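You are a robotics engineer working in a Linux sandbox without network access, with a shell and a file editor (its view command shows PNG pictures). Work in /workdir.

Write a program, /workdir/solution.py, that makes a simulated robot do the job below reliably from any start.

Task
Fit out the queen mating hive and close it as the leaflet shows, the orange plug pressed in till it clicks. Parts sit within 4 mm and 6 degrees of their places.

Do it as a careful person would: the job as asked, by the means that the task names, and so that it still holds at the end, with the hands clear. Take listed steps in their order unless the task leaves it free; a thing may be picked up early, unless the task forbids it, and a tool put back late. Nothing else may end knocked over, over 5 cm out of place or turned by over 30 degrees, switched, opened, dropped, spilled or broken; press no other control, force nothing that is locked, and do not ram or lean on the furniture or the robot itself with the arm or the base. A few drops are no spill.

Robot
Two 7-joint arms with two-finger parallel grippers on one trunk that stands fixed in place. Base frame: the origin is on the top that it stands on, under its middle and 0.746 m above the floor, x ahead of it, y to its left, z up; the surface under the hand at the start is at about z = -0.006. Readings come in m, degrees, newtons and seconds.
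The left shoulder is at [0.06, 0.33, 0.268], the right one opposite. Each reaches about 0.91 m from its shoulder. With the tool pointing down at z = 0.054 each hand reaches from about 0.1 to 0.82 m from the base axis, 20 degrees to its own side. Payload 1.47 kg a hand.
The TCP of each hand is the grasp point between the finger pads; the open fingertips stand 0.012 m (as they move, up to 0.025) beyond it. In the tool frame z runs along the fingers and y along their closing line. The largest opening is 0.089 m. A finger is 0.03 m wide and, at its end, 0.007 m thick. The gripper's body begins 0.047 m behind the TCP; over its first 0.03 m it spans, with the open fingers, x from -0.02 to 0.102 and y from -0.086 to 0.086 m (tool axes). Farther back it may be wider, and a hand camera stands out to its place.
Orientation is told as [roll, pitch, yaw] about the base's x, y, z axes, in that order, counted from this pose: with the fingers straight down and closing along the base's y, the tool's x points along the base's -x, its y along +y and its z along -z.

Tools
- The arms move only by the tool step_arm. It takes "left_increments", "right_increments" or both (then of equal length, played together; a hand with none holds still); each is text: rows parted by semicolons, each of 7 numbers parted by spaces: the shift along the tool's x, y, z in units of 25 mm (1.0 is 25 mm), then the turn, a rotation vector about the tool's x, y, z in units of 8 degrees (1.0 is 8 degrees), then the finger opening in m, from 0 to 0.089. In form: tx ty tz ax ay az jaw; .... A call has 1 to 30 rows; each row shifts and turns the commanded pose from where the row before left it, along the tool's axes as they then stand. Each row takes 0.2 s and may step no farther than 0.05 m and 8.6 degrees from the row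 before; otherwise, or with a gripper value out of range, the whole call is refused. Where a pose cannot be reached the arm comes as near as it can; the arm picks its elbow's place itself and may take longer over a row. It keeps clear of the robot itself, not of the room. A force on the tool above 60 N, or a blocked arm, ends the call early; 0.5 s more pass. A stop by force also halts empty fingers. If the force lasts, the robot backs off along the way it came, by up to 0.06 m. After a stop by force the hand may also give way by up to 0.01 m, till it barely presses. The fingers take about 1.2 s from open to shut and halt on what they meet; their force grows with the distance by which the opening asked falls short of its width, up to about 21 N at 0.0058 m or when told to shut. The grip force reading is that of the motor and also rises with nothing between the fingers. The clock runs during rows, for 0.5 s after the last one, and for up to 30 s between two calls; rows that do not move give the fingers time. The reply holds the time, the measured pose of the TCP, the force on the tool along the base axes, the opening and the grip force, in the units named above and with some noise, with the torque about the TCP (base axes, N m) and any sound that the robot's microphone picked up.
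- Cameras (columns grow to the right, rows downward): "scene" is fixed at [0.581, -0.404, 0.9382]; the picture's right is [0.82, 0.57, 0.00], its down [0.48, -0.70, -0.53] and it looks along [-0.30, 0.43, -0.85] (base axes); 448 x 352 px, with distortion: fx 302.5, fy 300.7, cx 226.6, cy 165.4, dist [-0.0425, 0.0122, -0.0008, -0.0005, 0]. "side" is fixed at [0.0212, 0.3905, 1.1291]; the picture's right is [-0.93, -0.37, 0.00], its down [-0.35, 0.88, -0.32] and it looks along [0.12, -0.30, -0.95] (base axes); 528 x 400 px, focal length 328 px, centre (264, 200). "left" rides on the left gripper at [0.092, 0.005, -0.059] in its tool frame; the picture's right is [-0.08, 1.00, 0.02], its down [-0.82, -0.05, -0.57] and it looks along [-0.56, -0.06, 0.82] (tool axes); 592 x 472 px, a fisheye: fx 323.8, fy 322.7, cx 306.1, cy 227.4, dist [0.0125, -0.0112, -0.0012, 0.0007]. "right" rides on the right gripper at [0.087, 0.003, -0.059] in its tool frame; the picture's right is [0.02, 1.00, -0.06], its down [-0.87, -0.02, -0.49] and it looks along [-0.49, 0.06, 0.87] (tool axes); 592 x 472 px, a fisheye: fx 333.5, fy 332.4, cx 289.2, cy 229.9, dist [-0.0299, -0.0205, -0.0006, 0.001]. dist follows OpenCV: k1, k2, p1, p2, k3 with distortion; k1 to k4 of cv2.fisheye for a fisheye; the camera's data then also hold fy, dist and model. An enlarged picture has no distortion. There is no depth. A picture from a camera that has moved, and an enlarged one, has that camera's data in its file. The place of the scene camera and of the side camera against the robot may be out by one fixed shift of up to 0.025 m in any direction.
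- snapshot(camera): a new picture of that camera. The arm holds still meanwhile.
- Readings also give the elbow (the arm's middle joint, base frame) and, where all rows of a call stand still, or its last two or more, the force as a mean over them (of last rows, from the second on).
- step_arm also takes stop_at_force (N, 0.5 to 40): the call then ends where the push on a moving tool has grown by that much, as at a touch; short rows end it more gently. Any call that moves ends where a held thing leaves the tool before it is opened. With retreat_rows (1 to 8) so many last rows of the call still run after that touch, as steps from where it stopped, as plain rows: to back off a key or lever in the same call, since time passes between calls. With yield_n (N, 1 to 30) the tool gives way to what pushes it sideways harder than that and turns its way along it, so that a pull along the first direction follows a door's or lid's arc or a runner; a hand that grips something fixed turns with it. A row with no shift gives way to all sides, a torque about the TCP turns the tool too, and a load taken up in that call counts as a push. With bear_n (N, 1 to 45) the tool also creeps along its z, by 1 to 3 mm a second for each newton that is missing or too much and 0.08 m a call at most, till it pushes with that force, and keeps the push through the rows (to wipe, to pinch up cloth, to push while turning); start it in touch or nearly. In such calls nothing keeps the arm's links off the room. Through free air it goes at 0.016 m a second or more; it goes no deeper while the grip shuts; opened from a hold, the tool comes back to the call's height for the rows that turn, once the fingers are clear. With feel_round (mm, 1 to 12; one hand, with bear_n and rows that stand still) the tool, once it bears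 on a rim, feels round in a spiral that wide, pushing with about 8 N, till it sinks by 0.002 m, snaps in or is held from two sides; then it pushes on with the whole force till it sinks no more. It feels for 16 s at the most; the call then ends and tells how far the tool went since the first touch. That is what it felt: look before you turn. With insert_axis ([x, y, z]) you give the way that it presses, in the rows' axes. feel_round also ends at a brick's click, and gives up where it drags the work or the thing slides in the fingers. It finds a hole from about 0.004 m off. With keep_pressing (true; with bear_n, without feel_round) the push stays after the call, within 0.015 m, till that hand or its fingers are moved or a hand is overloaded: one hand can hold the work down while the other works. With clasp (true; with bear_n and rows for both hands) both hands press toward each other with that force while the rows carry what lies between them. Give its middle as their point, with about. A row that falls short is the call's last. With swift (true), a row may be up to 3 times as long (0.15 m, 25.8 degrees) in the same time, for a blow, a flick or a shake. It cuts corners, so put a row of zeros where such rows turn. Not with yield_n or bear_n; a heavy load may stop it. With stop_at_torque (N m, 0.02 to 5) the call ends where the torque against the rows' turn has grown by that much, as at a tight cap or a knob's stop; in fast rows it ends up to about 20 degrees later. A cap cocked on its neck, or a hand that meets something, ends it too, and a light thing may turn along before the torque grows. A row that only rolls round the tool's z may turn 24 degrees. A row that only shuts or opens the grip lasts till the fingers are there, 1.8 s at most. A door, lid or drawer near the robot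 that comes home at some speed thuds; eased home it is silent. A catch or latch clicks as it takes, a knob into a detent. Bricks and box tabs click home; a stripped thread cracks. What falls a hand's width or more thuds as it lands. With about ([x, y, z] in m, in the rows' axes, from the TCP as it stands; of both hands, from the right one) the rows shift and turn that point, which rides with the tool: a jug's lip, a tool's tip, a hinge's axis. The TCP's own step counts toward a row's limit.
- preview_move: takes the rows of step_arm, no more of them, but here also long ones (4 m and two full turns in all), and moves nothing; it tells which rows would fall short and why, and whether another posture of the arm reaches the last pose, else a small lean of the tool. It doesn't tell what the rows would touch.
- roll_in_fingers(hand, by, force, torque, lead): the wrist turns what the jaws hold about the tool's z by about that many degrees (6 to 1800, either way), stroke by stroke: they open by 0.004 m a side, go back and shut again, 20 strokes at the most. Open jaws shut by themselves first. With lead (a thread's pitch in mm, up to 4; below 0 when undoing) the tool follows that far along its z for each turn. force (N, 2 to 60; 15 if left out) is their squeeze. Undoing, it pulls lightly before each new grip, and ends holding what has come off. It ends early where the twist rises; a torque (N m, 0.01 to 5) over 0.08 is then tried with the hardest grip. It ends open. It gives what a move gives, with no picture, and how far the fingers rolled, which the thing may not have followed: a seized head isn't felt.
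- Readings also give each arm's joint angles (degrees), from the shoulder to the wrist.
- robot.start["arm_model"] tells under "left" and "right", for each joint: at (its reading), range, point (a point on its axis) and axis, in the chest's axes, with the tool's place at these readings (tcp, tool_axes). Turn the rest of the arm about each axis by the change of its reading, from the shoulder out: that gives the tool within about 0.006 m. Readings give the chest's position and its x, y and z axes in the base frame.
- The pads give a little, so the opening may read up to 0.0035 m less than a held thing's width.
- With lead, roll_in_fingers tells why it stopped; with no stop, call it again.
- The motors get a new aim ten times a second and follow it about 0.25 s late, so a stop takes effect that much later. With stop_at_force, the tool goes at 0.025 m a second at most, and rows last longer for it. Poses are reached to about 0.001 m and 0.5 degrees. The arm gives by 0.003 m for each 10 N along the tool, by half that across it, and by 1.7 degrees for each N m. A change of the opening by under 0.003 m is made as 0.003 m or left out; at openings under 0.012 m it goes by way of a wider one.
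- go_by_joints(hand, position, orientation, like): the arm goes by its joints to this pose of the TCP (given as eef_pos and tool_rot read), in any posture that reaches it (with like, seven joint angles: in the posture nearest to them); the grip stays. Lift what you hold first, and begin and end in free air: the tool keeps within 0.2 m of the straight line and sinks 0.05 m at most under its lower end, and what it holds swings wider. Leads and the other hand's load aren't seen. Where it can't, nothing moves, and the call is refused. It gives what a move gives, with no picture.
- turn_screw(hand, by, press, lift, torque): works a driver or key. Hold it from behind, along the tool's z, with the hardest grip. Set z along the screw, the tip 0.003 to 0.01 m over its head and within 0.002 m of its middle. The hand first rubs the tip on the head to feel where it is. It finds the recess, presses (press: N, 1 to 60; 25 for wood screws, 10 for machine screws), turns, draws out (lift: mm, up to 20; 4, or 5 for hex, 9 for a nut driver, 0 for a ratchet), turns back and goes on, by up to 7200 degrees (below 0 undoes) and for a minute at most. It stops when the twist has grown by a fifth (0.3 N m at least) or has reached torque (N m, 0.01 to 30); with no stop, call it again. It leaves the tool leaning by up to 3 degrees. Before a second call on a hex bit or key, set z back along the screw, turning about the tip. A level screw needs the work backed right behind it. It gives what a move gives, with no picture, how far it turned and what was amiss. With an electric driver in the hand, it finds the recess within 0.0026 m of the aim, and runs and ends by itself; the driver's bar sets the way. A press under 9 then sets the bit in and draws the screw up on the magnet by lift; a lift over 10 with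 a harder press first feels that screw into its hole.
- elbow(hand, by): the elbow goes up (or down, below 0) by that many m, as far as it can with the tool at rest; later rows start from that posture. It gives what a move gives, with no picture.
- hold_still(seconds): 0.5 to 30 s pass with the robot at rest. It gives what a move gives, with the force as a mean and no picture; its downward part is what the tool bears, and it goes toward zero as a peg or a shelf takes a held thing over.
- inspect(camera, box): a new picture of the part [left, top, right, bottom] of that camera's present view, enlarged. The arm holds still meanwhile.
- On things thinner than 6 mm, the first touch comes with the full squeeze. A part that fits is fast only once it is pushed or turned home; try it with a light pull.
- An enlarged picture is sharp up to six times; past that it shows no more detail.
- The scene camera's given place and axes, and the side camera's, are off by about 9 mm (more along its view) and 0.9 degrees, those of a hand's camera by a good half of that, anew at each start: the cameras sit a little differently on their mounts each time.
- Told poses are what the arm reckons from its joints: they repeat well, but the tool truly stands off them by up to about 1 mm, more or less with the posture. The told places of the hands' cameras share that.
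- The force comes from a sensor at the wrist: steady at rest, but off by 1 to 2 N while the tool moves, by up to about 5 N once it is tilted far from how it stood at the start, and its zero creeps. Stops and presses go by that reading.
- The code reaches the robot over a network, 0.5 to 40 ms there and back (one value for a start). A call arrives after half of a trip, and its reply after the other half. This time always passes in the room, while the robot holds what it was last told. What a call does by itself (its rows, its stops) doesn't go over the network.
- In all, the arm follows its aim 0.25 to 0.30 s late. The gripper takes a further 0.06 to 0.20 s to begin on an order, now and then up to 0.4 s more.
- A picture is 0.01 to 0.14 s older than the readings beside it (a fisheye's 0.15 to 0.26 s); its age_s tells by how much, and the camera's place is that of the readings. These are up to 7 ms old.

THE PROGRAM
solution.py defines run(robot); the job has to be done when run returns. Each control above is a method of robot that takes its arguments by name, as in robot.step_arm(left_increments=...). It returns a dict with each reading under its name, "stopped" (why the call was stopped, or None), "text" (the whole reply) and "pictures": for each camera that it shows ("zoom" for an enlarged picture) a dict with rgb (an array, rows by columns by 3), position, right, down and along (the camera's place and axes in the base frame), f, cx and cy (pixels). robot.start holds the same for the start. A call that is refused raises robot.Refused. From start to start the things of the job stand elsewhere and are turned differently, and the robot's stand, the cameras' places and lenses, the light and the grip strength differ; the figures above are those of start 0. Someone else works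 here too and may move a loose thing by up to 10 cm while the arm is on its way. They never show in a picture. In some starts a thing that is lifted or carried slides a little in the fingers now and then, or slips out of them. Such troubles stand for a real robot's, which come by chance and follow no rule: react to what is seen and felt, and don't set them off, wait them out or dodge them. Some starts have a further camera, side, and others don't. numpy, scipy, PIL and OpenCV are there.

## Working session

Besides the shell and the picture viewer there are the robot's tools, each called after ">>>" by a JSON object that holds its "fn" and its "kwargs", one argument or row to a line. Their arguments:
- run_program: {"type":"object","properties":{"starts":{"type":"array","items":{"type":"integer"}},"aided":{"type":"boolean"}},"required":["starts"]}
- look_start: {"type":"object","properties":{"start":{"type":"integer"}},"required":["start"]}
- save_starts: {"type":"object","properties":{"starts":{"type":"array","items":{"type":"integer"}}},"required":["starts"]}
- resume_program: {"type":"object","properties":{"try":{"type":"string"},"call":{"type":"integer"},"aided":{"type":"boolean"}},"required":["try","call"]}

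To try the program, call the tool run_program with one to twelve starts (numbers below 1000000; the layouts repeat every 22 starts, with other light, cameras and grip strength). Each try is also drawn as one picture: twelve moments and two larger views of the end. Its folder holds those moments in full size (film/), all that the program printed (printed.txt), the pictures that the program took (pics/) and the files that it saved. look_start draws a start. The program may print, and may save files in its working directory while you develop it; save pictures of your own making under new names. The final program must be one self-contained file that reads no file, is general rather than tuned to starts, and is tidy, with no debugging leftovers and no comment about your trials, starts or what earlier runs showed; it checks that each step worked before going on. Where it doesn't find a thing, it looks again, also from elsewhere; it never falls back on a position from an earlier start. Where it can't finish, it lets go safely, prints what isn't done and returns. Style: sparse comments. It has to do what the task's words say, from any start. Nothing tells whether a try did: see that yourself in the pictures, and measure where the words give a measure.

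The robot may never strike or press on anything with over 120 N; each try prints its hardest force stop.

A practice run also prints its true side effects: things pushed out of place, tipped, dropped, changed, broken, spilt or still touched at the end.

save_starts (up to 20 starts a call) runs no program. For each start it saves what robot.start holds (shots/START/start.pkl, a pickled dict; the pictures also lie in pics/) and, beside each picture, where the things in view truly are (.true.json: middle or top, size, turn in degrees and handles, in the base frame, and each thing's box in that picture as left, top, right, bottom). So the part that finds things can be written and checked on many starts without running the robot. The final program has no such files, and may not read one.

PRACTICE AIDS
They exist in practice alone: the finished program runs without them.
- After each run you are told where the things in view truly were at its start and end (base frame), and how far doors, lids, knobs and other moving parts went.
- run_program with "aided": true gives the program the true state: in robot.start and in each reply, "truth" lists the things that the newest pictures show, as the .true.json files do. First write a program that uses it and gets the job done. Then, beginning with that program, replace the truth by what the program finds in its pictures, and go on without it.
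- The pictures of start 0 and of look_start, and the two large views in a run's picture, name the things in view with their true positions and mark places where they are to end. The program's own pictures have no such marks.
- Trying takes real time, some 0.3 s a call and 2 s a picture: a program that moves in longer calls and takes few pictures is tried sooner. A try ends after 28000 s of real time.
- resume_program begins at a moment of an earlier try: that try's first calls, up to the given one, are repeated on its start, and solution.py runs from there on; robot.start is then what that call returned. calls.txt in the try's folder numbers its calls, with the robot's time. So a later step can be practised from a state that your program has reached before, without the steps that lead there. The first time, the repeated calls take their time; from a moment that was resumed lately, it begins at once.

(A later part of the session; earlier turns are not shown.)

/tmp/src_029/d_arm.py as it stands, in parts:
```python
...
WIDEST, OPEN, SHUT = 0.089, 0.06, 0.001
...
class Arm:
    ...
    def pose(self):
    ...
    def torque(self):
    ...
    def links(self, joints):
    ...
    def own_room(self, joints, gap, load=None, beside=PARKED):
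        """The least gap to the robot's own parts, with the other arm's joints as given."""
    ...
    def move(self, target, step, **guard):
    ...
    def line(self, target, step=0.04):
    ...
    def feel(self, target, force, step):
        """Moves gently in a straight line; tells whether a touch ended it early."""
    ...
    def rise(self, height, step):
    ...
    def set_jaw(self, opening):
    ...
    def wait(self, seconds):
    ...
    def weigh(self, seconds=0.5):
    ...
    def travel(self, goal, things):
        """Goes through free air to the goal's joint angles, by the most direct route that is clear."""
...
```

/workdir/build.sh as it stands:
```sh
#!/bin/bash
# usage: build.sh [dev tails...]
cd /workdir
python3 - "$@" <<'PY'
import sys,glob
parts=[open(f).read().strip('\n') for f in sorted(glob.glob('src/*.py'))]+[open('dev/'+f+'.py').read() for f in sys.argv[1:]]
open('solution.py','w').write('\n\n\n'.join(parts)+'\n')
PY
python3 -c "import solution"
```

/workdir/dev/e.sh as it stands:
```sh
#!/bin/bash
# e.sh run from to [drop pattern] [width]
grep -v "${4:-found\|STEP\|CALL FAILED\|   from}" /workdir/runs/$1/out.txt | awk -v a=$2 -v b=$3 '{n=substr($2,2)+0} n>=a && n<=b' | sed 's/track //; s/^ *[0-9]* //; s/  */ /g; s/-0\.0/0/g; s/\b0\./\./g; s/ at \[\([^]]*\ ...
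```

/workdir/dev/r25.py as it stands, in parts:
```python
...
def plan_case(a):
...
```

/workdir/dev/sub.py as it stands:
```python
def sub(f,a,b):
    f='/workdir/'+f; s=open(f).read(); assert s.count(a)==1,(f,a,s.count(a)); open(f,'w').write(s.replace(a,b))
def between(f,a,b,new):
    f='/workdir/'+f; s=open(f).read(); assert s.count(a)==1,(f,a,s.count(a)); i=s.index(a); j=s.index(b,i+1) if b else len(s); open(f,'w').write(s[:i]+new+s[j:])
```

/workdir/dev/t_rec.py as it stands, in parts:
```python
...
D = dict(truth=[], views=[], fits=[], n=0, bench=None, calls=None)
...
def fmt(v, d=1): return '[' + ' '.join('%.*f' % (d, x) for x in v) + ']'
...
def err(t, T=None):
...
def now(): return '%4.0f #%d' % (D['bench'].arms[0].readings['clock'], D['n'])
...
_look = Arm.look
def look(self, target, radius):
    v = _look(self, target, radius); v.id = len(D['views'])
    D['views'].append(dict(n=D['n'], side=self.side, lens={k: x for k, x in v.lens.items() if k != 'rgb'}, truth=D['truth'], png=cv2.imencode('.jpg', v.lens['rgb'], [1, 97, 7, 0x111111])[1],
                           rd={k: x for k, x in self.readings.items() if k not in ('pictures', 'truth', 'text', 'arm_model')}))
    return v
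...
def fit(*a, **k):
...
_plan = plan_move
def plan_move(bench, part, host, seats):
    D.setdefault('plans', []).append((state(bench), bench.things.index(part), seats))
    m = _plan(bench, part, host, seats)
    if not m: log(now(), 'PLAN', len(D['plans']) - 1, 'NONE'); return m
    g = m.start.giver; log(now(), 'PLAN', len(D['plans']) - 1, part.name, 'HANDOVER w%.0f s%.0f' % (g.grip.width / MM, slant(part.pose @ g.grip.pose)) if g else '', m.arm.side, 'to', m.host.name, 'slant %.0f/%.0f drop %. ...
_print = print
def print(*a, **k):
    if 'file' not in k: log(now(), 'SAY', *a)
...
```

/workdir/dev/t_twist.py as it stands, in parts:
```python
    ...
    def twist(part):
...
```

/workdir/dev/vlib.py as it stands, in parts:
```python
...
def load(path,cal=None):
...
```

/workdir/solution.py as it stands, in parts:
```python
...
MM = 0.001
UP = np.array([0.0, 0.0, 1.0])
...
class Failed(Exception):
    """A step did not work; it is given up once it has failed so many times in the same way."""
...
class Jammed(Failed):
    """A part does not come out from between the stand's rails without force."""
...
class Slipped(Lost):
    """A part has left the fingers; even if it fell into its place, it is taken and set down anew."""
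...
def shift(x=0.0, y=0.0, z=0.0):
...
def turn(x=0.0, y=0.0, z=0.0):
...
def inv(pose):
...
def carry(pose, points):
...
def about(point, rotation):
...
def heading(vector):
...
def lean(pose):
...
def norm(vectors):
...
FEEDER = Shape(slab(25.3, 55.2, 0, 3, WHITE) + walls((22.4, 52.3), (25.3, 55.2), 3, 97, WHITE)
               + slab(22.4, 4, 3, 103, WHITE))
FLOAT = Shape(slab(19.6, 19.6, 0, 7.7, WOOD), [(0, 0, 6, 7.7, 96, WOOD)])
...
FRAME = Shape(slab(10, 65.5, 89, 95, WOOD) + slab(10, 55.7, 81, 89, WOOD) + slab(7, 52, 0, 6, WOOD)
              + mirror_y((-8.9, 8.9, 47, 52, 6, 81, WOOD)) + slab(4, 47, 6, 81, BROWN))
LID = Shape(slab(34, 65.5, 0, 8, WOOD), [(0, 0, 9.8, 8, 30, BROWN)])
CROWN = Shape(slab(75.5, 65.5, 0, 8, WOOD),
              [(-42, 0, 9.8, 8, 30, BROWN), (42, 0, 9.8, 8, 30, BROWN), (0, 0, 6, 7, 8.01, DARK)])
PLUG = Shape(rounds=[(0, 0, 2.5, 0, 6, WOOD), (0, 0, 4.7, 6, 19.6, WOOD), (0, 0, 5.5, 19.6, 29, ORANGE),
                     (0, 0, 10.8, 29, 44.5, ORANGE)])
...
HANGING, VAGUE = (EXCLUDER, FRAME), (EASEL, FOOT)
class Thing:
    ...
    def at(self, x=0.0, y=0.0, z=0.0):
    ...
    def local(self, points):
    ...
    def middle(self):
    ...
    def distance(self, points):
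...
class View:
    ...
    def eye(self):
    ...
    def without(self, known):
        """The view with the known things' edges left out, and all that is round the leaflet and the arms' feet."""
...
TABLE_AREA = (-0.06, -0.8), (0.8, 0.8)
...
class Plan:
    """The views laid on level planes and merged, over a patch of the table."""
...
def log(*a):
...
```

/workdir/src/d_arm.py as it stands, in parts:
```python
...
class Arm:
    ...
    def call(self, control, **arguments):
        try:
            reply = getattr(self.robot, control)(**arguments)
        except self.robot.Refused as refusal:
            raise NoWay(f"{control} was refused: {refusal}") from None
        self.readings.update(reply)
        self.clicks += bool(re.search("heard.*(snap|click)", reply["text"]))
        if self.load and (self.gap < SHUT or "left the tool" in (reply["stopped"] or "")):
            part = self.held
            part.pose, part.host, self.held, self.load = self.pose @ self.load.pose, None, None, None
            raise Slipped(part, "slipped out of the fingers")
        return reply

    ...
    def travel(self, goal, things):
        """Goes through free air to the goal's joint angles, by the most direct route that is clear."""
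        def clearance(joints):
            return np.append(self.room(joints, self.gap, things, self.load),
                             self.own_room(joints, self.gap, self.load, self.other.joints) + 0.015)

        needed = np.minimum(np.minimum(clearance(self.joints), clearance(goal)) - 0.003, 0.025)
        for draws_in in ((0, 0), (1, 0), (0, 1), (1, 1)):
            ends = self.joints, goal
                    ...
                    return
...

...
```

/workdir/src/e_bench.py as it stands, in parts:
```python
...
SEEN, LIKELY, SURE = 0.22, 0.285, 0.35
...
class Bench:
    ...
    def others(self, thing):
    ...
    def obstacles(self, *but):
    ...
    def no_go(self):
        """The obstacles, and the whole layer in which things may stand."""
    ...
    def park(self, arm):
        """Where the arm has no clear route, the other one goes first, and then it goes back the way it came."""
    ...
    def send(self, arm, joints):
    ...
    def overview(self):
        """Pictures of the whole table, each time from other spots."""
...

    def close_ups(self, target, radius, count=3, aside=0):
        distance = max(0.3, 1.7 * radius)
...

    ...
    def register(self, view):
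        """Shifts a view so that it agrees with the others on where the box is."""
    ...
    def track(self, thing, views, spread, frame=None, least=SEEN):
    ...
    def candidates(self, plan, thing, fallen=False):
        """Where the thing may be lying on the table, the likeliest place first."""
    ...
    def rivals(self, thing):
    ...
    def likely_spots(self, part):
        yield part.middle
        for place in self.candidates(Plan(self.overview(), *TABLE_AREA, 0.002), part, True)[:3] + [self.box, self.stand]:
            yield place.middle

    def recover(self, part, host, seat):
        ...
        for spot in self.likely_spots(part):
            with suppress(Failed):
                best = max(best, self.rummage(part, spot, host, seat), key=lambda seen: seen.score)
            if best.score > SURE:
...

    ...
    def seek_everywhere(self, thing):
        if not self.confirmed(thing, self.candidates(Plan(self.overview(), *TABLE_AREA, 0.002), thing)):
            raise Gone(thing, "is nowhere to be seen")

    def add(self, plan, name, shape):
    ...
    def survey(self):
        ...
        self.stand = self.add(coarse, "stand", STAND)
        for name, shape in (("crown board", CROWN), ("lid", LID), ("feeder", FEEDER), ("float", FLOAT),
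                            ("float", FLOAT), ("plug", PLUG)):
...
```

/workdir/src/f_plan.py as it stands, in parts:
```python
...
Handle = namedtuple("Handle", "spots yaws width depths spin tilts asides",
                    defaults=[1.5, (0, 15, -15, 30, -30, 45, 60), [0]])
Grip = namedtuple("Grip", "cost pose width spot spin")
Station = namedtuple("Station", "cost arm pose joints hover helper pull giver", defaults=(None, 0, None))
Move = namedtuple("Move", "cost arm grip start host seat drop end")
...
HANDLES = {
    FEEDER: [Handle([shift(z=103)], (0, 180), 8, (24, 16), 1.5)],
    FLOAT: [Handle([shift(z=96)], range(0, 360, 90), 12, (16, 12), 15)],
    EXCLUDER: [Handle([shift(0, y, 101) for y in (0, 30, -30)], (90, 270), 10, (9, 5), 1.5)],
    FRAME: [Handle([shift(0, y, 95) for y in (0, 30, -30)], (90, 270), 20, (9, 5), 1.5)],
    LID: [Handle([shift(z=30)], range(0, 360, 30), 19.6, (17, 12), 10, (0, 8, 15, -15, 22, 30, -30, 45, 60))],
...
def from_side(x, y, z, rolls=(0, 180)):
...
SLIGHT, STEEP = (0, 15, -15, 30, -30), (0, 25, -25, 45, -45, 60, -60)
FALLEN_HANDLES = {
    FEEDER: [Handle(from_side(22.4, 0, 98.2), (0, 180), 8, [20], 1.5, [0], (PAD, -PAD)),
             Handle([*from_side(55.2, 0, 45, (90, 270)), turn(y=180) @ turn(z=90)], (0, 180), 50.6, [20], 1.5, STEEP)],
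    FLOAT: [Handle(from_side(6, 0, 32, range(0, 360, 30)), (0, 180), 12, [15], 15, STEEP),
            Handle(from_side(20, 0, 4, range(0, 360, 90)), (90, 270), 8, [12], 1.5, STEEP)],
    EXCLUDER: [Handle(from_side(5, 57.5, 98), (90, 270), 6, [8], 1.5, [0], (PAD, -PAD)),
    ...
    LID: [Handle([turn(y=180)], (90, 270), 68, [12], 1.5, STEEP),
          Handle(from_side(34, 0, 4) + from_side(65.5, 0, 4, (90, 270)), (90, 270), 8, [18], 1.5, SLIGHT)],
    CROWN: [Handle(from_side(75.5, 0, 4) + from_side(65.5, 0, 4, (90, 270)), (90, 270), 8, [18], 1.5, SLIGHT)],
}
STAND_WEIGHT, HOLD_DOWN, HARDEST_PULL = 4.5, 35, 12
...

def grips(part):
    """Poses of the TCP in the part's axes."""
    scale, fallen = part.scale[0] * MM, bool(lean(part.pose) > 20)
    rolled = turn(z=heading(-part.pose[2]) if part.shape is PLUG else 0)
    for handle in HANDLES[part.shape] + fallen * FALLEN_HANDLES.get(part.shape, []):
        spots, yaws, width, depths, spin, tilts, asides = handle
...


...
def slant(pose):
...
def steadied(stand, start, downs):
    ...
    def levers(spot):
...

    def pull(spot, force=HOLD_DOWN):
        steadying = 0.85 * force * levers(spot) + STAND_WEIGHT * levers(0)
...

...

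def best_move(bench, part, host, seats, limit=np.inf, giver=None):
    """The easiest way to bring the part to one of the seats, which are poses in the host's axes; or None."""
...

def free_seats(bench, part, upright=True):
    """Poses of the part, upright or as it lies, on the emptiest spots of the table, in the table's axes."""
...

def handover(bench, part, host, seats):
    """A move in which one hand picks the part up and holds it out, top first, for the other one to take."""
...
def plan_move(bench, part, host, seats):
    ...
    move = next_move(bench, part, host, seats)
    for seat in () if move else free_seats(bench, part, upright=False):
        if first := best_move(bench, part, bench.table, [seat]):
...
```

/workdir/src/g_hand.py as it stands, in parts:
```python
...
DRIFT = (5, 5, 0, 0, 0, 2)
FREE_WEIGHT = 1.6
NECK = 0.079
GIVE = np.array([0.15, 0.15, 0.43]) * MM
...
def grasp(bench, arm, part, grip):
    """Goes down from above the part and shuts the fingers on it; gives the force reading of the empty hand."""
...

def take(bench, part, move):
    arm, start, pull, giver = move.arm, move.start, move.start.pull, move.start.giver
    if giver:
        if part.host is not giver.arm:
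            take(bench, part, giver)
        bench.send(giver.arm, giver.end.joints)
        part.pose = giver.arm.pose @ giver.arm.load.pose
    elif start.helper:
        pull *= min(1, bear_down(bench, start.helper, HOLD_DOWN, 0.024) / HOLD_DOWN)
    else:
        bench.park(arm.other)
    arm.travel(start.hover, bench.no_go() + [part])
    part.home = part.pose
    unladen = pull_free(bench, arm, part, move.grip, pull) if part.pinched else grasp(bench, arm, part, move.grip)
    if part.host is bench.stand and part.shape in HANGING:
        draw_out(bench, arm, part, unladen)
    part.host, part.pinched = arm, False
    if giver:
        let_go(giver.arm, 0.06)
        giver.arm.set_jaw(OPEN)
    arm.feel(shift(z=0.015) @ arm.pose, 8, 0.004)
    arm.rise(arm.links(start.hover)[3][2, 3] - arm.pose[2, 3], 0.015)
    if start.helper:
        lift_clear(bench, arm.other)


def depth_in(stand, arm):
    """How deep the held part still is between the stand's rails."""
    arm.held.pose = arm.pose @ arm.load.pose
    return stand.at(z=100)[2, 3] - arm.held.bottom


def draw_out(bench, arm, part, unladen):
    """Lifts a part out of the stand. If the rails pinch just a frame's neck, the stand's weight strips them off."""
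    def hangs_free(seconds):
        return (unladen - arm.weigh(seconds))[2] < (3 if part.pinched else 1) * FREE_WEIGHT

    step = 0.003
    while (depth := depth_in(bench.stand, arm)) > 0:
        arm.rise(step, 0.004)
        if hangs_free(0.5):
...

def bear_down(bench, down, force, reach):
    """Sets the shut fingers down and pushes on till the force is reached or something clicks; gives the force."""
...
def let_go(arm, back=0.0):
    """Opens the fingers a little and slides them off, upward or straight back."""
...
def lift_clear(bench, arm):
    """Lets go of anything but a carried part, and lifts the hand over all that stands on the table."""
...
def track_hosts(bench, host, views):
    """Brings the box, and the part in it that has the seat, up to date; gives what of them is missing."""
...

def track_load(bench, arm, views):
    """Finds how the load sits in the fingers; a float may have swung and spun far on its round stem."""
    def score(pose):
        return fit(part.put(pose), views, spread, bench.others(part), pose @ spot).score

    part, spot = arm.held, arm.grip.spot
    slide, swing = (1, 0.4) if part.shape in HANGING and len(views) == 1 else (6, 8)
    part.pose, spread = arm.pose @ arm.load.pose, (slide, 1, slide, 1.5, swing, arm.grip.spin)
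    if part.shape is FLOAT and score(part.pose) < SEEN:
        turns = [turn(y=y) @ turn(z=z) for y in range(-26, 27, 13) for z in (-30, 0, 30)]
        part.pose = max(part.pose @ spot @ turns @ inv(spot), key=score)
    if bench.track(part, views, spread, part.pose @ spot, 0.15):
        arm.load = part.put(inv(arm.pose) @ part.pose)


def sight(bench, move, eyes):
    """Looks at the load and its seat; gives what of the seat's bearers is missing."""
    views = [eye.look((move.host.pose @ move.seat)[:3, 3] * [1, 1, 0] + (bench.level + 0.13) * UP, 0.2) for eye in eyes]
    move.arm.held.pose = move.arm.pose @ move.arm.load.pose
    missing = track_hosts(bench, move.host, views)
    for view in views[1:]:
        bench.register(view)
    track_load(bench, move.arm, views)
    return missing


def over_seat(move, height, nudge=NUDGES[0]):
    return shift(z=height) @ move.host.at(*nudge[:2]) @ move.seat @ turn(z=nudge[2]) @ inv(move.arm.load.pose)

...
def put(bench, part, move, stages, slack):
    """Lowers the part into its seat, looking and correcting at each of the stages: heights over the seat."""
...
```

```bash
cd /workdir && awk '$4=="hold_still" || $4=="step_arm"' runs/030_start162/moves.txt | awk '{n=substr($2,2)+0} n>=195 && n<=670' | sed 's/\[//g; s/\]//g' | awk '{printf "%s%s:%s/%s ", substr($4,1,1), $1, $7, $10}' | fold -w 4000 | head -3 | cut -c1-4000
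```

```text
s360:169.4/-0.3 h360:169.6/-0.3 s362:168.8/-0.5 s364:128.5/-0.6 s365:128.5/-0.4 s366:129.5/-0.3 s367:128.4/-0.5 h368:128.3/-0.5 s369:129.2/-0.2 s370:129.2/-2.4 h373:129.3/-2.9 h383:129.4/-2.5 h394:129.5/-2.1 s394:130.7/-3.4 h397:131.0/-3.1 h407:131.0/-2.8 h418:131.0/-2.8 h428:131.0/-2.9 h439:131.0/-2.8 h450:131.0/-2.8 h460:131.0/-2.9 h470:131.1/-2.5 h481:131.2/-2.1 s482:132.1/-3.4 h484:132.4/-3.1 h495:132.4/-3.0 h505:132.5/-2.9 h516:132.5/-3.0 h526:132.5/-2.9 h537:132.5/-2.8 h547:132.5/-2.9 h558:132.6/-2.5 h568:132.7/-2.1 s569:133.5/-3.5 h572:133.8/-3.1 h582:133.9/-3.0 h593:133.9/-2.9 h603:133.9/-3.0 h614:133.9/-3.0 h624:133.9/-3.0 h635:133.9/-3.0 h645:134.0/-2.6 h656:134.2/-2.1 s657:135.0/-3.1 h659:135.1/-2.9 h670:135.3/-2.9 h680:135.3/-2.9 h691:135.3/-2.8 h701:135.3/-2.8 h712:135.3/-2.8 h722:135.3/-2.9 h733:135.3/-2.9 h743:135.4/-2.6 h754:135.4/-2.2 s755:136.8/-3.4 h757:136.9/-3.2 h768:136.9/-3.0 h778:136.9/-2.9 h789:136.9/-2.9 h799:136.9/-3.0 h810:136.9/-3.0 h820:137.0/-3.0 h831:137.1/-2.5 h841:137.2/-2.2 s842:138.2/-3.5 h844:138.4/-3.3 h855:138.5/-3.1 h866:138.5/-3.0 h876:138.5/-3.1 h886:138.5/-3.1 h897:138.5/-3.0 h908:138.5/-3.0 h918:138.6/-2.6 h929:138.7/-2.2 s929:139.6/-3.6 h932:139.8/-3.3 h942:139.8/-3.2 h953:139.8/-3.2 h963:139.8/-3.1 h974:139.8/-3.1 h984:139.8/-3.1 h995:139.8/-3.1 h1006:140.0/-2.6 h1016:140.1/-2.2 s1017:141.0/-3.0 h1019:141.1/-2.8 h1030:141.1/-3.0 h1040:141.1/-2.9 h1051:141.1/-2.9 h1061:141.0/-3.0 h1072:141.1/-3.0 h1082:141.1/-3.0 h1093:141.2/-3.1 h1103:141.4/-2.7 h1114:141.5/-2.2 s1115:142.5/-3.5 h1117:142.7/-3.2 h1128:142.7/-3.1 h1138:142.8/-3.1 h1149:142.8/-3.0 h1159:142.8/-2.9 h1170:142.8/-3.1 h1180:142.8/-2.8 h1191:142.9/-2.5 h1201:143.0/-2.2 s1202:144.1/-3.5 h1205:144.3/-3.0 h1215:144.3/-3.0 h1226:144.3/-3.0 h1236:144.3/-3.0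 h1247:144.3/-3.0 h1257:144.3/-3.1 h1268:144.3/-3.0 h1278:144.3/-2.9 h1289:144.4/-2.5 h1299:144.5/-2.1 s1300:145.6/-3.6 h1303:145.5/-3.3 h1313:145.6/-3.0 h1324:145.6/-3.1 h1334:145.6/-3.0 h1345:145.6/-3.2 h1355:145.6/-3.1 h1366:145.7/-2.9 h1376:145.8/-2.4 s1377:147.3/-3.1 h1380:147.3/-3.2 h1390:147.3/-3.1 h1400:147.3/-3.2 h1411:147.3/-3.0 h1422:147.3/-3.0 h1432:147.3/-3.1 h1443:147.3/-3.0 h1453:147.4/-2.8 h1464:147.5/-2.4 s1464:148.3/-3.5 h1467:148.6/-3.1 h1477:148.7/-3.0 h1488:148.7/-3.0 h1498:148.7/-2.9 h1509:148.7/-2.9 h1520:148.7/-2.8 h1530:148.7/-2.8 h1540:148.7/-2.8 h1551:148.8/-2.4 s1552:149.9/-3.3 h1554:150.0/-2.9 h1565:150.1/-2.9 h1575:150.1/-2.9 h1586:150.1/-2.8 h1596:150.1/-2.7 h1607:150.1/-2.7 h1617:150.1/-2.7 h1628:150.2/-2.3 s1629:151.3/-3.0 h1631:151.8/-3.2 h1642:151.8/-2.9 h1652:151.8/-3.0 h1663:151.8/-3.0 h1673:151.8/-3.1 h1684:151.8/-3.1 h1694:151.8/-3.2 h1705:151.8/-3.1 h1715:151.8/-3.1 h1726:151.9/-2.7 h1736:152.0/-2.3 s1737:153.0/-3.0 h1740:153.2/-3.2 h1750:153.2/-3.0 h1761:153.2/-3.0 h1771:153.2/-2.9 h1782:153.2/-2.9 h1792:153.2/-2.8 h1803:153.2/-2.7 h1813:153.2/-2.7 h1824:153.3/-2.4 s1824:154.4/-3.5 h1827:154.6/-3.1 h1838:154.7/-2.9 h1848:154.7/-2.9 h1859:154.7/-2.9 h1869:154.7/-2.9 h1880:154.7/-2.9 h1890:154.7/-2.9 h1901:154.9/-2.5 h1911:155.1/-2.2 s1912:155.8/-3.5 h1914:156.0/-3.0 h1925:156.0/-2.9 h1936:156.0/-3.0 h1946:156.0/-2.9 h1956:156.0/-2.8 h1967:156.0/-2.8 h1978:156.1/-2.8 h1988:156.2/-2.4 s1989:157.4/-3.2 h1991:157.6/-3.0 h2002:157.6/-2.9 h2012:157.6/-2.9 h2023:157.6/-2.9 h2033:157.6/-2.9 h2044:157.6/-2.9 h2054:157.6/-2.9 h2065:157.6/-2.9 h2076:157.9/-2.9 h2086:158.1/-2.5 h2096:158.2/-2.0 s2097:159.2/-3.2 h2100:159.4/-2.9 h2110:159.5/-2.8 h2121:159.5/-2.7 h2131:159.5/-2.8 h2142:159.5/-2.8 h2152:159.5/-3.0 h2163:159.5/-2.8 h2173:159.6/-2.5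 h2184:159.6/-2.1 s2185:160.7/-3.2 h2187:160.7/-3.0 h2198:160.7/-3.0 h2208:160.7/-3.0 h2219:160.7/-3.0 h2229:160.7/-3.1 h2240:160.7/-3.0 h2250:160.7/-2.9 h2261:160.9/-2.5 h2271:161.0/-2.2 s2272:161.9/-3.3 h2275:162.1/-3.1 h2285:162.1/-2.8 h2296:162.2/-2.8 h2306:162.2/-2.8 h2317:162.2/-2.8 h2327:162.2/-2.8 h2338:162.2/-2.7 h2348:162.4/-2.8 h2359:162.5/-2.4 s2360:163.6/-3.6 h2362:164.1/-2.5 h2373:164.1/-2.7 h2
383:164.1/-2.6 h2394:164.0/-2.7 h2404:164.1/-2.6 h2415:164.1/-2.6 h2425:164.1/-2.5 h2436:164.1/-2.6 s2437:165.1/-0.2 s2439:200.3/-0.4 h2440:200.0/-0.4 s2441:203.3/-0.5 h2442:203.0/-0.5 s2443:202.5/-0.4 s2446:162.4/-0.1 s2447:162.9/0.0 s2447:162.9/-0.1 s2448:162.9/-0.1 h2449:162.7/-0.2 s2451:162.7/-0.1 s2451:162.7/-2.2 h2454:162.9/-2.7 h2464:162.9/-2.3 h2475:163.1/-1.9 s2476:164.2/-3.1 h2478:164.4/-2.8 h2489:164.4/-2.6 h2499:164.5/-2.6 h2510:164.5/-2.7 h2520:164.5/-2.6 h2531:164.5/-2.5 h2541:164.5/-2.4 h2552:164.6/-2.2 h2562:164.7/-1.8 s2563:166.0/-3.8 h2566:166.3/-2.9 h2576:166.3/-2.9 h2587:166.3/-2.7 h2597:166.3/-2.8 h2608:166.3/-2.9 h2618:166.3/-2.9 h2629:166.3/-2.8 h2639:166.3/-2.9 h2650:166.3/-2.8 h2660:166.3/-2.6 h2671:166.5/-2.2 h2681:166.6/-1.9 s2682:167.5/-3.1 h2684:167.7/-2.8 h2695:167.7/-2.7 h2706:167.7/-2.8 h2716:167.7/-2.7 h2727:167.7/-2.7 h2737:167.7/-2.7 h2748:167.8/-2.7 h2758:167.9/-2.2 h2769:168.0/-1.8 s2769:169.0/-3.4 h2772:169.5/-2.7 h2782:169.5/-2.7 h2793:169.5/-2.7 h2804:169.5/-2.7 h2814:169.5/-2.7 h2824:169.5/-2.5 h2835:169.5/-2.6 h2846:169.4/-2.3 h2856:169.5/-1.9 s2857:170.9/-2.8 h2859:170.9/-2.5 h2870:170.9/-2.7 h2880:170.8/-2.7 h2891:170.9/-2.7 h2901:170.9/-2.6 h2912:170.8/-2.6 h2922:170.9/-2.7 h2933:171.0/-2.2 h2944:171.1/-1.8 s2944:171.9/-3.0 h2947:172.2/-2.6 h2957:172.2/-2.6 h2968:172.2/-2.7 h2978:172.2/-2.7 h2989:172.2/-2.7 h2999:172.2/-2.7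 h3010:172.2/-2.5 h3020:172.3/-2.2 h3031:172.5/-1.7 s3032:173.7/-2.7 h3034:173.9/-2.5 h3045:173.9/-2.7 h3055:173.9/-2.5 h3066:173.9/-2.6 h3076:173.9/-2.6 h3087:173.9/-2.5 h3097:173.9/-2.5 h3108:173.9/-2.4 h3118:173.9/-2.4 h3129:174.1/-1.9 s3130:175.0/-3.0 h3132:175.5/-2.4 h3143:175.5/-2.3 h3153:175.5/-2.4 h3164:175.5/-2.4 h3174:175.5/-2.4 h3185:175.5/-2.4 h3195:175.5/-2.4 h3206:175.5/-1.9 s3206:176.8/-2.7 h3209:176.7/-2.7 h3220:176.8/-2.5 h3230:176.8/-2.6 h3240:176.8/-2.7 h3251:176.8/-2.6 h3262:176.8/-2.7 h3272:176.8/-2.5 h3283:177.0/-2.1 s3283:177.9/-2.7 h3286:178.0/-2.7 h3296:178.0/-2.6 h3307:178.0/-2.7 h3317:178.0/-2.6 h3328:178.0/-2.5 h3338:178.0/-2.5 h3349:178.0/-2.4 h3360:178.0/-2.4 h3370:178.2/-2.0 s3371:179.5/-2.7 h3373:179.6/-2.4 h3384:179.6/-2.3 h3394:179.6/-2.4 h3405:179.6/-2.4 h3415:179.6/-2.2 h3426:179.6/-2.2 h3436:179.7/-2.2 h3447:179.9/-2.3 h3457:180.0/-1.8 s3458:181.8/-3.2 h3461:181.8/-2.4 h3471:181.8/-2.5 h3482:181.8/-2.5 h3492:181.8/-2.4 h3503:181.7/-2.4 h3513:181.7/-2.4 h3524:181.7/-2.4 h3534:181.7/-2.4 h3545:181.7/-2.3 h3555:181.7/-2.5 h3566:181.7/-2.4 h3576:181.8/-2.3 h3587:181.9/-1.7 s3588:182.6/-2.6 h3590:183.0/-2.5 h3601:183.0/-2.3 h3611:183.0/-2.4 h3622:183.1/-2.3 h3632:183.1/-2.1 s3633:183.9/-2.7 h3636:184.1/-2.4 h3646:184.2/-2.2 h3657:184.2/-2.3 h3667:184.2/-2.3 h3678:184.2/-2.4 h3688:184.2/-2.3 h3699:184.2/-2.4 h3709:184.2/-2.1 s3710:185.4/-2.9 h3712:185.6/-2.5 h3723:185.6/-2.5 h3734:185.6/-2.5 h3744:185.6/-2.6 h3755:185.6/-2.5 h3765:185.6/-2.5 h3776:185.6/-2.5 h3786:185.6/-2.3 h3797:185.7/-2.0 s3797:187.1/-3.2 h3800:187.3/-2.1 s3801:188.5/-2.9 h3803:188.6/-2.6 h3814:188.6/-2.3 h3824:188.6/-2.4 h3835:188.6/-2.3 h3845:188.6/-2.3 h3856:188.6/-2.4 h3866:188.6/-2.4 h3877:188.6/-2.3 h3887:188.6/-2.2 h3898:188.6/-2.2 h3908:188.6/-2.2 h3919:188.6/-2.1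 s3920:190.4/-2.9 h3922:190.4/-2.4 h3933:190.4/-2.3 h3943:190.4/-2.4 h3954:190.4/-2.2 h3964:190.4/-2.2 h3975:190.4/-2.2 h3985:190.4/-2.2 h3996:190.4/-2.3 h4006:190.4/-2.2 h4017:190.4/-2.3 h4027:190.4/-2.3 h4038:190.4/-2.3 h4048:190.4/-2.2 h4059:190.4/-2.3 h4069:190.5/-2.0 s4070:191.4/-2.8 h4073:191.6/-2.3 h4083:191.6/-2.4 h4094:191.7/-2.3 h4104:191.7/-2.4 h4115:191.7/-2.4 h4125:191.7/-2.2 h4136:191.7/-2.2 h4146:191.8/-1.8 s4147:192.9/-2.2 h4150:193.1/-2.1 s4150:194.4/-2.5 h4153:194.6/-2.3 h4163:194.7/-2.1 s4164:195.7/-3.3 h4167:196.4/-1.9 s4167:197.6/-1.9 h4170:197.5/-2.1 s4171:199.6/-2.2 h4173:199.6/-1.7 s4174:201.7/-2.5 h4175:201.9/-2.0 s4176:207.9/-2.9 h4177:208.4/-1.8 s4178:221.5/-3.0 h4179:221.8/-1.9 s4181:235.8/-3.8 s4182:311.1/-3.7 
```

```bash
cd /workdir/dev && cat > r38.py <<'E'
import pickle,glob,numpy as np
for f in ['030_start154','030_start159','030_start160','030_start162','030_start165','030_start167']:
    R=pickle.load(open(f'/workdir/runs/{f}/rec.pkl','rb'))
    for side in ('left','right'):
        o=[(d['rd']['clock'],d['rd'][side+'_contact_force'][2]) for d in R['views'] if d['rd'][side+'_finger_gap']>.05 and max(map(abs,d['rd'][side+'_tool_rot'][:2]))<28]
        o=np.array(o); k=np.unique((o[:,0]//150).astype(int),return_index=True)[1]
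        print(f[-3:],side[0],' '.join('%d:%.1f'%tuple(r) for r in o[k][:16]))
E
python3 r38.py
```

```text
154 l 13:0.1 172:0.6 301:0.2 471:0.3 643:0.3 1192:0.4 1603:0.4 1793:0.2 1801:0.4 1969:0.5 2102:0.1 2319:0.4
154 r 13:-0.2 172:-0.3 301:-0.4 471:-0.3 1769:0.0 1801:0.2 1994:-0.1 2102:0.1 2259:0.4
159 l 14:0.2 150:-0.3 311:-0.7 922:-0.8 1462:-0.7 1601:-0.4 1843:-0.3 2020:-0.2 2225:-0.1 2251:0.0 2424:0.2 2637:0.4 2727:0.3
159 r 14:-0.4 150:-0.1 315:0.1 1786:0.3 1854:0.1 2045:0.3 2251:0.2 2403:0.3 2611:0.4 2704:0.1
160 l 12:0.2 177:0.1 304:0.5 453:0.4 601:0.2 2683:0.0 4772:1.3 4803:1.4 4978:1.7 5123:1.4 5290:1.6 5412:1.5 5562:1.4 5702:1.0 5852:1.0 6003:1.2
160 r 12:0.2 177:-0.1 304:0.5 472:-0.1 601:0.6 2685:-0.2 4850:1.7 4978:1.6 5123:2.0 5290:1.4 5412:1.4 5562:2.3 5702:2.5 5852:2.3 6007:2.3
162 l 10:-0.3 151:-0.1 315:-0.3 2439:0.0 4184:-1.1 4206:-1.2 4376:-1.0 4515:-1.0 4652:-0.8 4803:-0.8 4985:-1.0 5100:-0.9 5268:-1.3 5420:-1.2 5551:-1.3 5700:-1.0
162 r 10:-0.2 151:-0.2 315:-0.3 2441:-0.5 4398:0.8 4515:0.6 4652:1.0 4803:1.0 4985:0.9 5100:0.7 5268:1.2 5420:1.4 5551:1.3 5700:1.1
165 l 12:-0.1 168:0.1 325:0.5 450:0.2 1061:0.3 1601:0.0 1916:-0.3 2128:-0.1 2644:-0.2 3125:-0.4 3159:-0.3 3714:-0.4 4246:0.0 4381:-0.1 4538:0.0 4691:0.2
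165 r 12:-0.1 168:0.0 301:0.2 450:0.0 2072:0.6 2137:0.5 2585:-0.2 3148:-0.8 3159:-0.4 3686:-0.3 4219:-0.5 4351:-1.0 4538:-0.8 4691:-0.8
167 l 11:0.4 160:-0.3 315:-0.1 453:-0.3 2110:0.4 2269:-0.2 2402:-0.2 2552:0.6 2706:0.1 2870:0.1 3022:0.1 3174:0.3 3302:0.1 3451:0.3
167 r 11:0.1 160:-0.1 337:-0.2 453:-0.1 1174:0.2 1806:0.1 2110:0.3 2269:0.4 2402:0.2 2552:0.7 2700:0.4 2870:0.5 3022:0.4 3174:0.6 3302:0.4 3451:0.5
```

```bash
cd /workdir/dev && cat sv.py; for m in mask more; do (python3 r36.py 0 $m 62 172; python3 r36.py 1 $m 62 172) > /tmp/$m.txt 2>&1 & done; wait; tail -n 5 /tmp/mask.txt /tmp/more.txt; cd ..; cat runs/0{25,27,30}_*/out.txt | grep held | awk '{print $5, $7}' | sort | awk '{a[$1]=a[$1]" "$2; n[$1]++} END{for(k in a){split(a[k],v," "); print k,n[k],v[1],v[2],v[3],v[int(n[k]*.05)+1],v[int(n[k]*.1)+1],v[int(n[k]*.25)+1],v[int(n[k]*.5)+1]}}'; grep -n "#59[5-8] " runs/030_start167/moves.txt | cut -c1-260
```

```text
from rlib import *
import os
solution.log=lambda *a:None
def all_surveys(pat=('02[4-9]*','03*')):
    seen=set()
    for f in sorted(sum((glob.glob(f'/workdir/runs/{p}/rec.pkl') for p in pat),[]),reverse=True):
        name=f.split('/')[-2]; s=int(name.split('start')[1])
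        if s in seen or name.startswith('026'): continue
        try: r=Rec(name)
        except Exception as e: continue
        if r.R['views'][0]['n']>30 or not r.R['views'][0]['truth']: continue
        seen.add(s); r.s=s
        r.S=pickle.load(open(r.path+'/state0.pkl','rb')) if os.path.exists(r.path+'/state0.pkl') else r.R['state']
        T={}
        for v in r.R['views'][:16]:
            for u in v['truth']: T.setdefault((u['name'],*np.round(np.array(u['centre'][:2])*25)),u)
        r.T=list(T.values()); B=r.B; B.box=unpack(r.S['things'][0]); B.things=[B.box]; B.furniture=[B.table]; D['bench']=B
        yield r
def leaf_err(r,e):
    u=[u for u in r.T if u['name']=='leaflet']
    if not u: return None
    u=u[0]; return np.array([*((e.world((0,24,0))-u['centre'])[:2]/MM),heading(e.pose[:3,0])-u['yaw'],e.scale[0]*428-u['size'][0]/MM])
==> /tmp/mask.txt <==
172 | L18
62 | L18

==> /tmp/more.txt <==
172 | L18
62 | L18
crown 25 held held held held held held held
feeder 60 0.48 0.53 0.55 0.56 0.58 0.61 0.66
lid 22 0.34 0.37 0.38 0.37 0.38 0.41 0.44
the 10 slipped slipped slipped slipped slipped slipped slipped
stopped 2 hand): row  hand): hand): hand): row
frame 145 0.15 0.16 0.16 0.22 0.24 0.30 0.39
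excluder 86 0.09 0.09 0.10 0.11 0.12 0.15 0.24
roof 32 0.31 0.37 0.37 0.37 0.37 0.41 0.44
plug 28 0.34 0.38 0.39 0.38 0.39 0.50 0.66
float 114 0.26 0.29 0.29 0.29 0.32 0.39 0.42
588:2087 #595 l step_arm [417.3 -275.7 186.1] [1.4 1.3 0.8] gap 59.9 Tz -0.12 miss [0.0 -0.2 -1.0]0.0 
589:2090 #596 l go_by_joints [394.2 -42.4 209.3] [-0.8 -1.7 5.2] gap 60.5 Tz 0.01  heard: thud | stopped (right hand): the held thing left the tool; the commanded pose is now the measured one
590:2091 #597 l step_arm [428.5 0.0 205.6] [1.0 3.8 -0.8] gap 59.9 Tz -0.15 miss [34.3 42.4 -3.7]5.1 
591:2093 #598 l go_by_joints [509.9 416.0 316.2] [1.7 0.5 -0.3] gap 59.9 Tz 0.08  
```

```bash
cd /workdir && mkdir -p /tmp/bench && cp solution.py /tmp/bench/ && python3 - <<'E'
import sys; sys.path.insert(0,'dev')
from sub import *
# other hand's load
between('src/d_arm.py','        if self.load and (self.gap < SHUT or','    def look(','''        for arm in self, self.other:
            if arm.load and (arm.gap < SHUT or "left the tool" in (reply["stopped"] or "")):
                part = arm.borne()
                part.host = arm.held = arm.load = None
                raise Slipped(part, "slipped out of the fingers")
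        return reply

    def borne(self):
        """The held part, at its present pose."""
        self.held.pose = self.pose @ self.load.pose
        return self.held

''')
sub('src/d_arm.py','''        needed = np.minimum(np.minimum(''','''        things = things + [self.other.borne()] if self.other.load else things
        needed = np.minimum(np.minimum(''')
# hand
between('src/g_hand.py','def take(','def bear_down(','''def take(bench, part, move):
    arm, start, giver = move.arm, move.start, move.start.giver
    if giver:
        if part.host is not giver.arm:
            take(bench, part, giver)
        bench.send(giver.arm, giver.end.joints)
    elif start.helper:
        bear_down(bench, start.helper, HOLD_DOWN, 0.024)
    else:
        bench.park(arm.other)
    arm.travel(start.hover, bench.no_go())
    part.home = part.pose
    if part.pinched:
        pull_free(bench, arm, part, move.grip)
    else:
        unladen = grasp(bench, arm, part, move.grip)
        if part.host is bench.stand and part.shape in HANGING and not draw_out(bench, arm, part, unladen):
            part.pinched = True
            raise Failed(f"the {part.name} is pinched in the stand")
    part.host, part.pinched = arm, False
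    if giver:
        let_go(giver.arm, 0.06)
        giver.arm.set_jaw(OPEN)
    arm.feel(shift(z=0.015) @ arm.pose, 8, 0.004)
    arm.rise(max(arm.links(start.hover)[3][2, 3] - arm.pose[2, 3], 0), 0.015)
    if start.helper:
        lift_clear(bench, arm.other)


def depth_in(stand, arm):
    """How deep the held part still is between the stand's rails."""
    return stand.at(z=100)[2, 3] - arm.borne().bottom


def stand_lift(bench, arm):
    """How far the stand has come up with the held part."""
    stand, hand = bench.stand, arm.pose[:3, 3]
    seen = fit(stand.put(shift(z=0.006) @ stand.pose), [arm.look(hand, 1)], (4, 4, 9, 4, 4, 3),
               [*bench.obstacles(stand), arm.borne()], shift(*hand))
    return (carry(seen.pose @ inv(stand.pose), hand) - hand)[2] if seen.score > SEEN else 0


def draw_out(bench, arm, part, unladen):
    """Lifts a part out of the stand; tells whether that worked, or else sets it back.

    If the rails pinch just a frame's neck, the stand's weight strips them off."""
    def hangs_free(seconds):
        return (unladen - arm.weigh(seconds))[2] < (RUBBING if part.pinched else FREE_WEIGHT)

    step = 0.003
    while (depth := depth_in(bench.stand, arm)) > 0 or step < 0.012:
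        arm.rise(step, 0.004)
        if hangs_free(0.5):
            step = min(2 * step, 0.024)
            if step == 0.012 and (lift := stand_lift(bench, arm)) > 0.005:
                arm.rise(-lift, 0.002)
                return False
        elif not (part.shape is FRAME and depth > NECK * part.scale[2] and any(hangs_free(10) for _ in range(30))):
            arm.rise(-step, 0.002)
            return False
    return True


def pull_free(bench, arm, part, grip):
    """Draws a pinched part up stroke by stroke, with a fresh grip for each, since it creeps out of the fingers."""
    depths = []
    while len(depths) < 3 or depths[-1] < depths[-3] - 0.002:
        unladen = grasp(bench, arm, part, grip)
        depths.append(depth_in(bench.stand, arm))
        if pull_steadily(bench, arm, unladen) and draw_out(bench, arm, part, unladen):
            return
        let_go(arm)
    raise Jammed(f"the {part.name} sticks fast between the stand's rails")


def pull_steadily(bench, arm, unladen):
    """One stroke: the hand rises a little whenever the pull has eased, and yields to twist.

    So a stand that tips is never lifted far. Tells whether the part has come loose."""
    course, hardest = arm.pose, min(HARDEST_PULL, 0.6 * arm.squeeze)
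    last_stroke, peak, effort = depth_in(bench.stand, arm) < 0.018, 0, 0
    while (depth_in(bench.stand, arm) > 0.012 or last_stroke) and effort < 5000:
        pull = unladen - arm.force
        effort += 5 * max(pull[2], 2)
        if pull[2] > np.clip(peak, 1.9, hardest) - 0.7:
            arm.wait(5)
            continue
        course = about(course[:3, 3], turn(z=3 * np.trunc(arm.torque[2] / 0.6))) @ course
        arm.line(shift(*(-pull * GIVE)[:2], arm.pose[2, 3] - course[2, 3] + 0.0015) @ course)
        peak = (unladen - arm.weigh(2))[2]
        if peak < min(pull[2] + 0.35, RUBBING):
            return True
    return False


''')
sub('src/g_hand.py','FREE_WEIGHT = 1.6\n','FREE_WEIGHT, RUBBING = 1.6, 4.8\n')
between('src/g_hand.py','def track_load(','def over_seat(','''def track_load(bench, arm, views):
    """Finds how the load sits in the fingers; a hand's own camera sees a hanging part only edge-on."""
    def score(pose):
        return fit(part.put(pose), views, spread, bench.others(part), pose @ spot).score

    part, spot, spin = arm.borne(), arm.grip.spot, arm.grip.spin
    edge_on = part.shape in HANGING and len(views) == 1
    spread = (1, 1, 1, 1.5, 0.4, spin) if edge_on else (6, 1, 6, 1.5, 8, spin)
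    if not edge_on and score(part.pose) < SEEN:
        turns = [turn(y=y) @ turn(z=z * spin) for y in range(-26, 27, 13) for z in (-2, 0, 2)]
        swung = max(part.pose @ spot @ turns @ inv(spot), key=score)
        part.pose = swung if score(swung) > SEEN else part.pose
    if bench.track(part, views, spread, part.pose @ spot, 0.15):
        arm.load = part.put(inv(arm.pose) @ part.pose)


def sight(bench, move, eyes):
    """Looks at the load and its seat; gives what of the seat's bearers is missing."""
    views = [eye.look((move.host.pose @ move.seat)[:3, 3] * [1, 1, 0] + (bench.level + 0.13) * UP, 0.2) for eye in eyes]
    move.arm.borne()
    missing = track_hosts(bench, move.host, views)
    for view in views[1:]:
        bench.register(view)
    track_load(bench, move.arm, views)
    return missing


''')
# plan
sub('src/f_plan.py','"cost arm pose joints hover helper pull giver", defaults=(None, 0, None))','"cost arm pose joints hover helper giver", defaults=(None, None))')
between('src/f_plan.py','    def pull(spot, force=HOLD_DOWN):','def best_move(','''    def pull(spot):
        steadying = 0.85 * HOLD_DOWN * levers(spot) + STAND_WEIGHT * levers(0)
        return min(*steadying / levers(stand.local(start.pose[:3, 3])[:2]), HARDEST_PULL)

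    options = [(2 * (HARDEST_PULL / pull(spot) - 1) + down.cost / 3, down)
               for spot, ways in downs for down in ways if down.arm is not start.arm]
    for cost, down in sorted(options, key=lambda option: option[0]):
        if all(start.arm.own_room(joints, OPEN, beside=down.joints) > 0.025 for joints in (start.joints, start.hover)):
            return start._replace(cost=start.cost + cost, helper=down)
    return start._replace(cost=start.cost + 10)


''')
sub('src/f_plan.py','''(90, 270), 8, [18], 1.5, SLIGHT)],
}''','''(90, 270), 8, [18], 1.5, SLIGHT)],
    PLUG: [Handle(from_side(11, 0, 31, range(0, 360, 60)), (0, 180), 22, (20, 16), 0, (30, -30, 45, -45))],
}''')
sub('src/f_plan.py','''def grips(part):
    """Poses of the TCP in the part's axes."""
    scale, fallen = part.scale[0] * MM, bool(lean(part.pose) > 20)
    rolled = turn(z=heading(-part.pose[2]) if part.shape is PLUG else 0)
    for handle in HANDLES[part.shape] + fallen * FALLEN_HANDLES.get(part.shape, []):''','''def has_fallen(part):
    """The plug is at home on its side, all else upright."""
    return bool(lean(part.pose) > (130 if part.shape is PLUG else 20))


def grips(part):
    """Poses of the TCP in the part's axes."""
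    scale, fallen = part.scale[0] * MM, has_fallen(part)
    rolled = turn(z=heading(-part.pose[2]) if part.shape is PLUG and not fallen else 0)
    for handle in HANDLES[part.shape] + fallen * FALLEN_HANDLES.get(part.shape, []):''')
between('src/f_plan.py','def free_seats(','def handover(','''def free_seats(bench, part, righted=True):
    """Poses of the part, righted or as it lies, on the emptiest spots of the table, in the table's axes."""
    spots = np.array([(x, y, 0.01) for x in np.arange(0.2, 0.56, 0.02) for y in np.arange(-0.55, 0.56, 0.02)
                      if cv2.pointPolygonTest(bench.ground, (x, y), True) > 0.07])
    room = np.min([thing.distance(spots) for thing in bench.rivals(part)], 0)
    rests = [shift() if righted and part.shape is not PLUG else part.pose]
    if righted and part.shape is PLUG and has_fallen(part):
        rests = [turn(y=90) @ turn(z=roll) for roll in range(0, 360, 60)]
    rests = [shift(*-laid.middle[:2], -laid.bottom) @ laid.pose for laid in map(part.put, rests)]
    for _ in range(8):
        spot = spots[room.argmax()]
        if room.max() > part.radius + 0.01:
            yield from (shift(*spot[:2]) @ turn(z=yaw) @ rest for yaw in range(0, 360, 60) for rest in rests)
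        room[norm(spots - spot) < 0.12] = 0


''')
sub('src/f_plan.py','upright=False','righted=False'); sub('src/h_job.py','upright=False','righted=False')
# survey
between('src/e_bench.py','        for name, shape in (("crown board", CROWN)','        with suppress(Failed):\n            self.add(fine, "plug block"','''        for name, shape in ("crown board", CROWN), ("lid", LID), ("feeder", FEEDER):
            self.add(fine, name, shape)
        fine = self.chart(views)
        for name, shape in ("float", FLOAT), ("float", FLOAT), ("plug", PLUG):
            self.add(fine, name, shape)
''')
sub('src/e_bench.py','''    def close_ups(''','''    def chart(self, views, sought=None):
        """A plan of the whole table with the known things left out."""
        return Plan([view.without(self.rivals(sought)) for view in views], *TABLE_AREA, 0.002)

    def close_ups(''')
sub('src/e_bench.py','self.candidates(Plan(self.overview(), *TABLE_AREA, 0.002), part, True)','self.candidates(self.chart(self.overview(), part), part, True)')
sub('src/e_bench.py','self.candidates(Plan(self.overview(), *TABLE_AREA, 0.002), thing)','self.candidates(self.chart(self.overview(), thing), thing)')
sub('src/e_bench.py','def chart(self, views, sought=None):','def chart(self, views, sought):')
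sub('src/e_bench.py','fine = self.chart(views)','fine = self.chart(views, self.table)')
sub('dev/t_rec.py'," 'pull %.1f' % m.start.pull if m.start.pull else '',","")
s=open('dev/t_rec.py').read()
s=s.replace("_print = print\n","""_sl = stand_lift
def stand_lift(bench, arm):
    v = _sl(bench, arm); log(now(), '  lift %.1f score %.2f view %d' % (v / MM, D['last'].score, len(D['views']) - 1), err(D['last'])); return v
_print = print
""")
open('dev/t_rec.py','w').write(s)
E
./build.sh t_common t_rec && cd dev && grep PLAN ../runs/030_start165/out.txt | tail -7 | head -3; (python3 r36.py 0 mask > /tmp/m0.txt 2>&1; python3 r36.py 1 mask > /tmp/m1.txt 2>&1) > /dev/null 2>&1 &
sleep 1
```

```text
4342 #1167 PLAN 12 plug  left to crown board slant 45/30 drop 4 cost 2.3  
4401 #1204 PLAN 13 NONE
4476 #1230 PLAN 14 NONE
```

```bash
cd /workdir/dev && python3 r25.py 165:13 165:14; cat > r39.py <<'E'
from r25 import *
B,part,host,seats=plan_case('165:13'); m=solution._plan(B,part,host,seats)
print(lean(part.pose),m and (slant(m.start.pose),slant(m.end.pose),m.drop,fmt(m.grip.pose[:3,3]/MM),fmt(m.grip.pose[:3,2],2)))
E
python3 r39.py; ./e.sh 030_start167 596 760 "found\|STEP\|   from\|track" | head -30
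```

```text
165:13 plug [216 413 20] axis [-0.0 -0.0 -1.0] NONE [(20, '[16 89 0]')] 89s {'table': 38, 'plug': 24, 'plug block': 8, 'box': 2}
165:14 plug [216 413 18] axis [0.0 -0.0 -1.0] NONE [(20, '[16 89 0]')] 90s {'table': 46, 'plug': 24, 'box': 2}
178.16882202116201 None
#596 SAY excluder: stopped (right hand): the held thing left the tool; the commanded pose is now the measured one
#597 PLAN 5 excluder right to box slant 15/15 drop 5 cost 1.7 
#600 CALL FAILED the excluder slipped out of the fingers None [392.5 91.1 306.0] .0
#600 SAY excluder: the excluder slipped out of the fingers
#620 RUMMAGE excluder False views 55-59 top .18 [-258.6 -25.1 42.1] y4.7 t172/70 at [312 71 63] 28s
#666 RUMMAGE excluder False views 68-72 top .20 [23.5 -77.5 22.8] y1.1 t1/70 at [595 19 44] 31s
#683 RUMMAGE excluder False views 73-77 top .25 [-357.9 26.6 23.8] y4.8 t0/70 at [213 123 45] 29s
#701 RUMMAGE excluder False views 78-82 top .01 [-196.5 -208.2 32.3] y0.4 t1/70 at [375 -112 53] 29s
#720 RUMMAGE excluder False views 83-87 top .04 [-169.4 27.9 217.8] y4.3 t3/70 at [402 124 239] 29s
#736 RUMMAGE excluder False views 88-92 top .17 [-436.9 -270.9 33.3] y2.7 t150/70 at [134 -175 54] 29s
#736 SAY excluder: the excluder is nowhere to be seen
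#756 RUMMAGE excluder False views 93-97 top .19 [-86.4 31.1 21.9] y5.0 t1/70 at [485 127 43] 29s
```

```bash
cd /workdir && python3 - <<'E'
import sys; sys.path.insert(0,'dev')
from sub import *
sub('src/f_plan.py','from_side(11, 0, 31, range(0, 360, 60)), (0, 180), 22, (20, 16), 0, (30, -30, 45, -45))','from_side(11, 0, 22, range(0, 360, 90)), (0, 180), 22, [24], 0, (30, -30))')
sub('src/f_plan.py','rests = [turn(y=90) @ turn(z=roll) for roll in range(0, 360, 60)]','rests = [turn(y=90) @ turn(z=roll) for roll in range(0, 360, 90)]')
E
./build.sh t_common t_rec; cd dev; python3 r25.py 165:13 165:14; python3 r39.py
```

```text
165:13 plug [216 413 20] axis [-0.0 -0.0 -1.0] l*90 w22 c3.2 3s {'table': 19, 'plug block': 8, 'w22/61/119': 2, 'box': 2, "arm's foot": 1}
165:14 plug [216 413 18] axis [0.0 -0.0 -1.0] l*90 w22 c1.8 3s {'table': 27, 'plug block': 2, 'w22/58/119': 1, 'arm': 1, 'w22/61/119': 1}
178.16882202116201 (np.float64(61.225814700878324), np.float64(30.000000000000018), np.float64(0.002), '[16.0 -0.0 17.2]', '[-0.87 0.00 0.50]')
```

```bash
cd /workdir && grep -A1 "CALL FAILED" runs/030_start172/out.txt | grep -v "^--" | cut -c1-230 | head -8; for r in runs/030_*; do echo -n "$(grep -c 'CALL FAILED go_by' $r/out.txt) "; done; echo; cat runs/0{29,30}_*/out.txt | grep "CALL FAILED go_by" | sed 's/.*refused: //' | cut -c1-150 | sed 's/[0-9]//g' | sort | uniq -c
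```

```text
 151 #83 CALL FAILED go_by_joints was refused: it found no way there; nothing moved
   from [-99 -68 -3 162 21 88 -84] to [-144 -95 2 176 43 106 -94] 
 154 #87 CALL FAILED go_by_joints was refused: it found no way there; nothing moved
   from [-101 -59 -3 141 19 100 -85] to [-144 -95 2 176 43 106 -94] 
 157 #91 CALL FAILED go_by_joints was refused: it found no way there; nothing moved
   from [-102 -59 -3 141 18 100 -90] to [-144 -95 2 176 43 106 -94] 
 161 #96 CALL FAILED go_by_joints was refused: it found no way there; nothing moved
   from [-102 -59 -2 141 19 100 -90] to [-144 -95 2 176 43 106 -94] 
0 1 0 12 0 4 0 7 0 8 12 4 
     84 it found no way there; nothing moved
```

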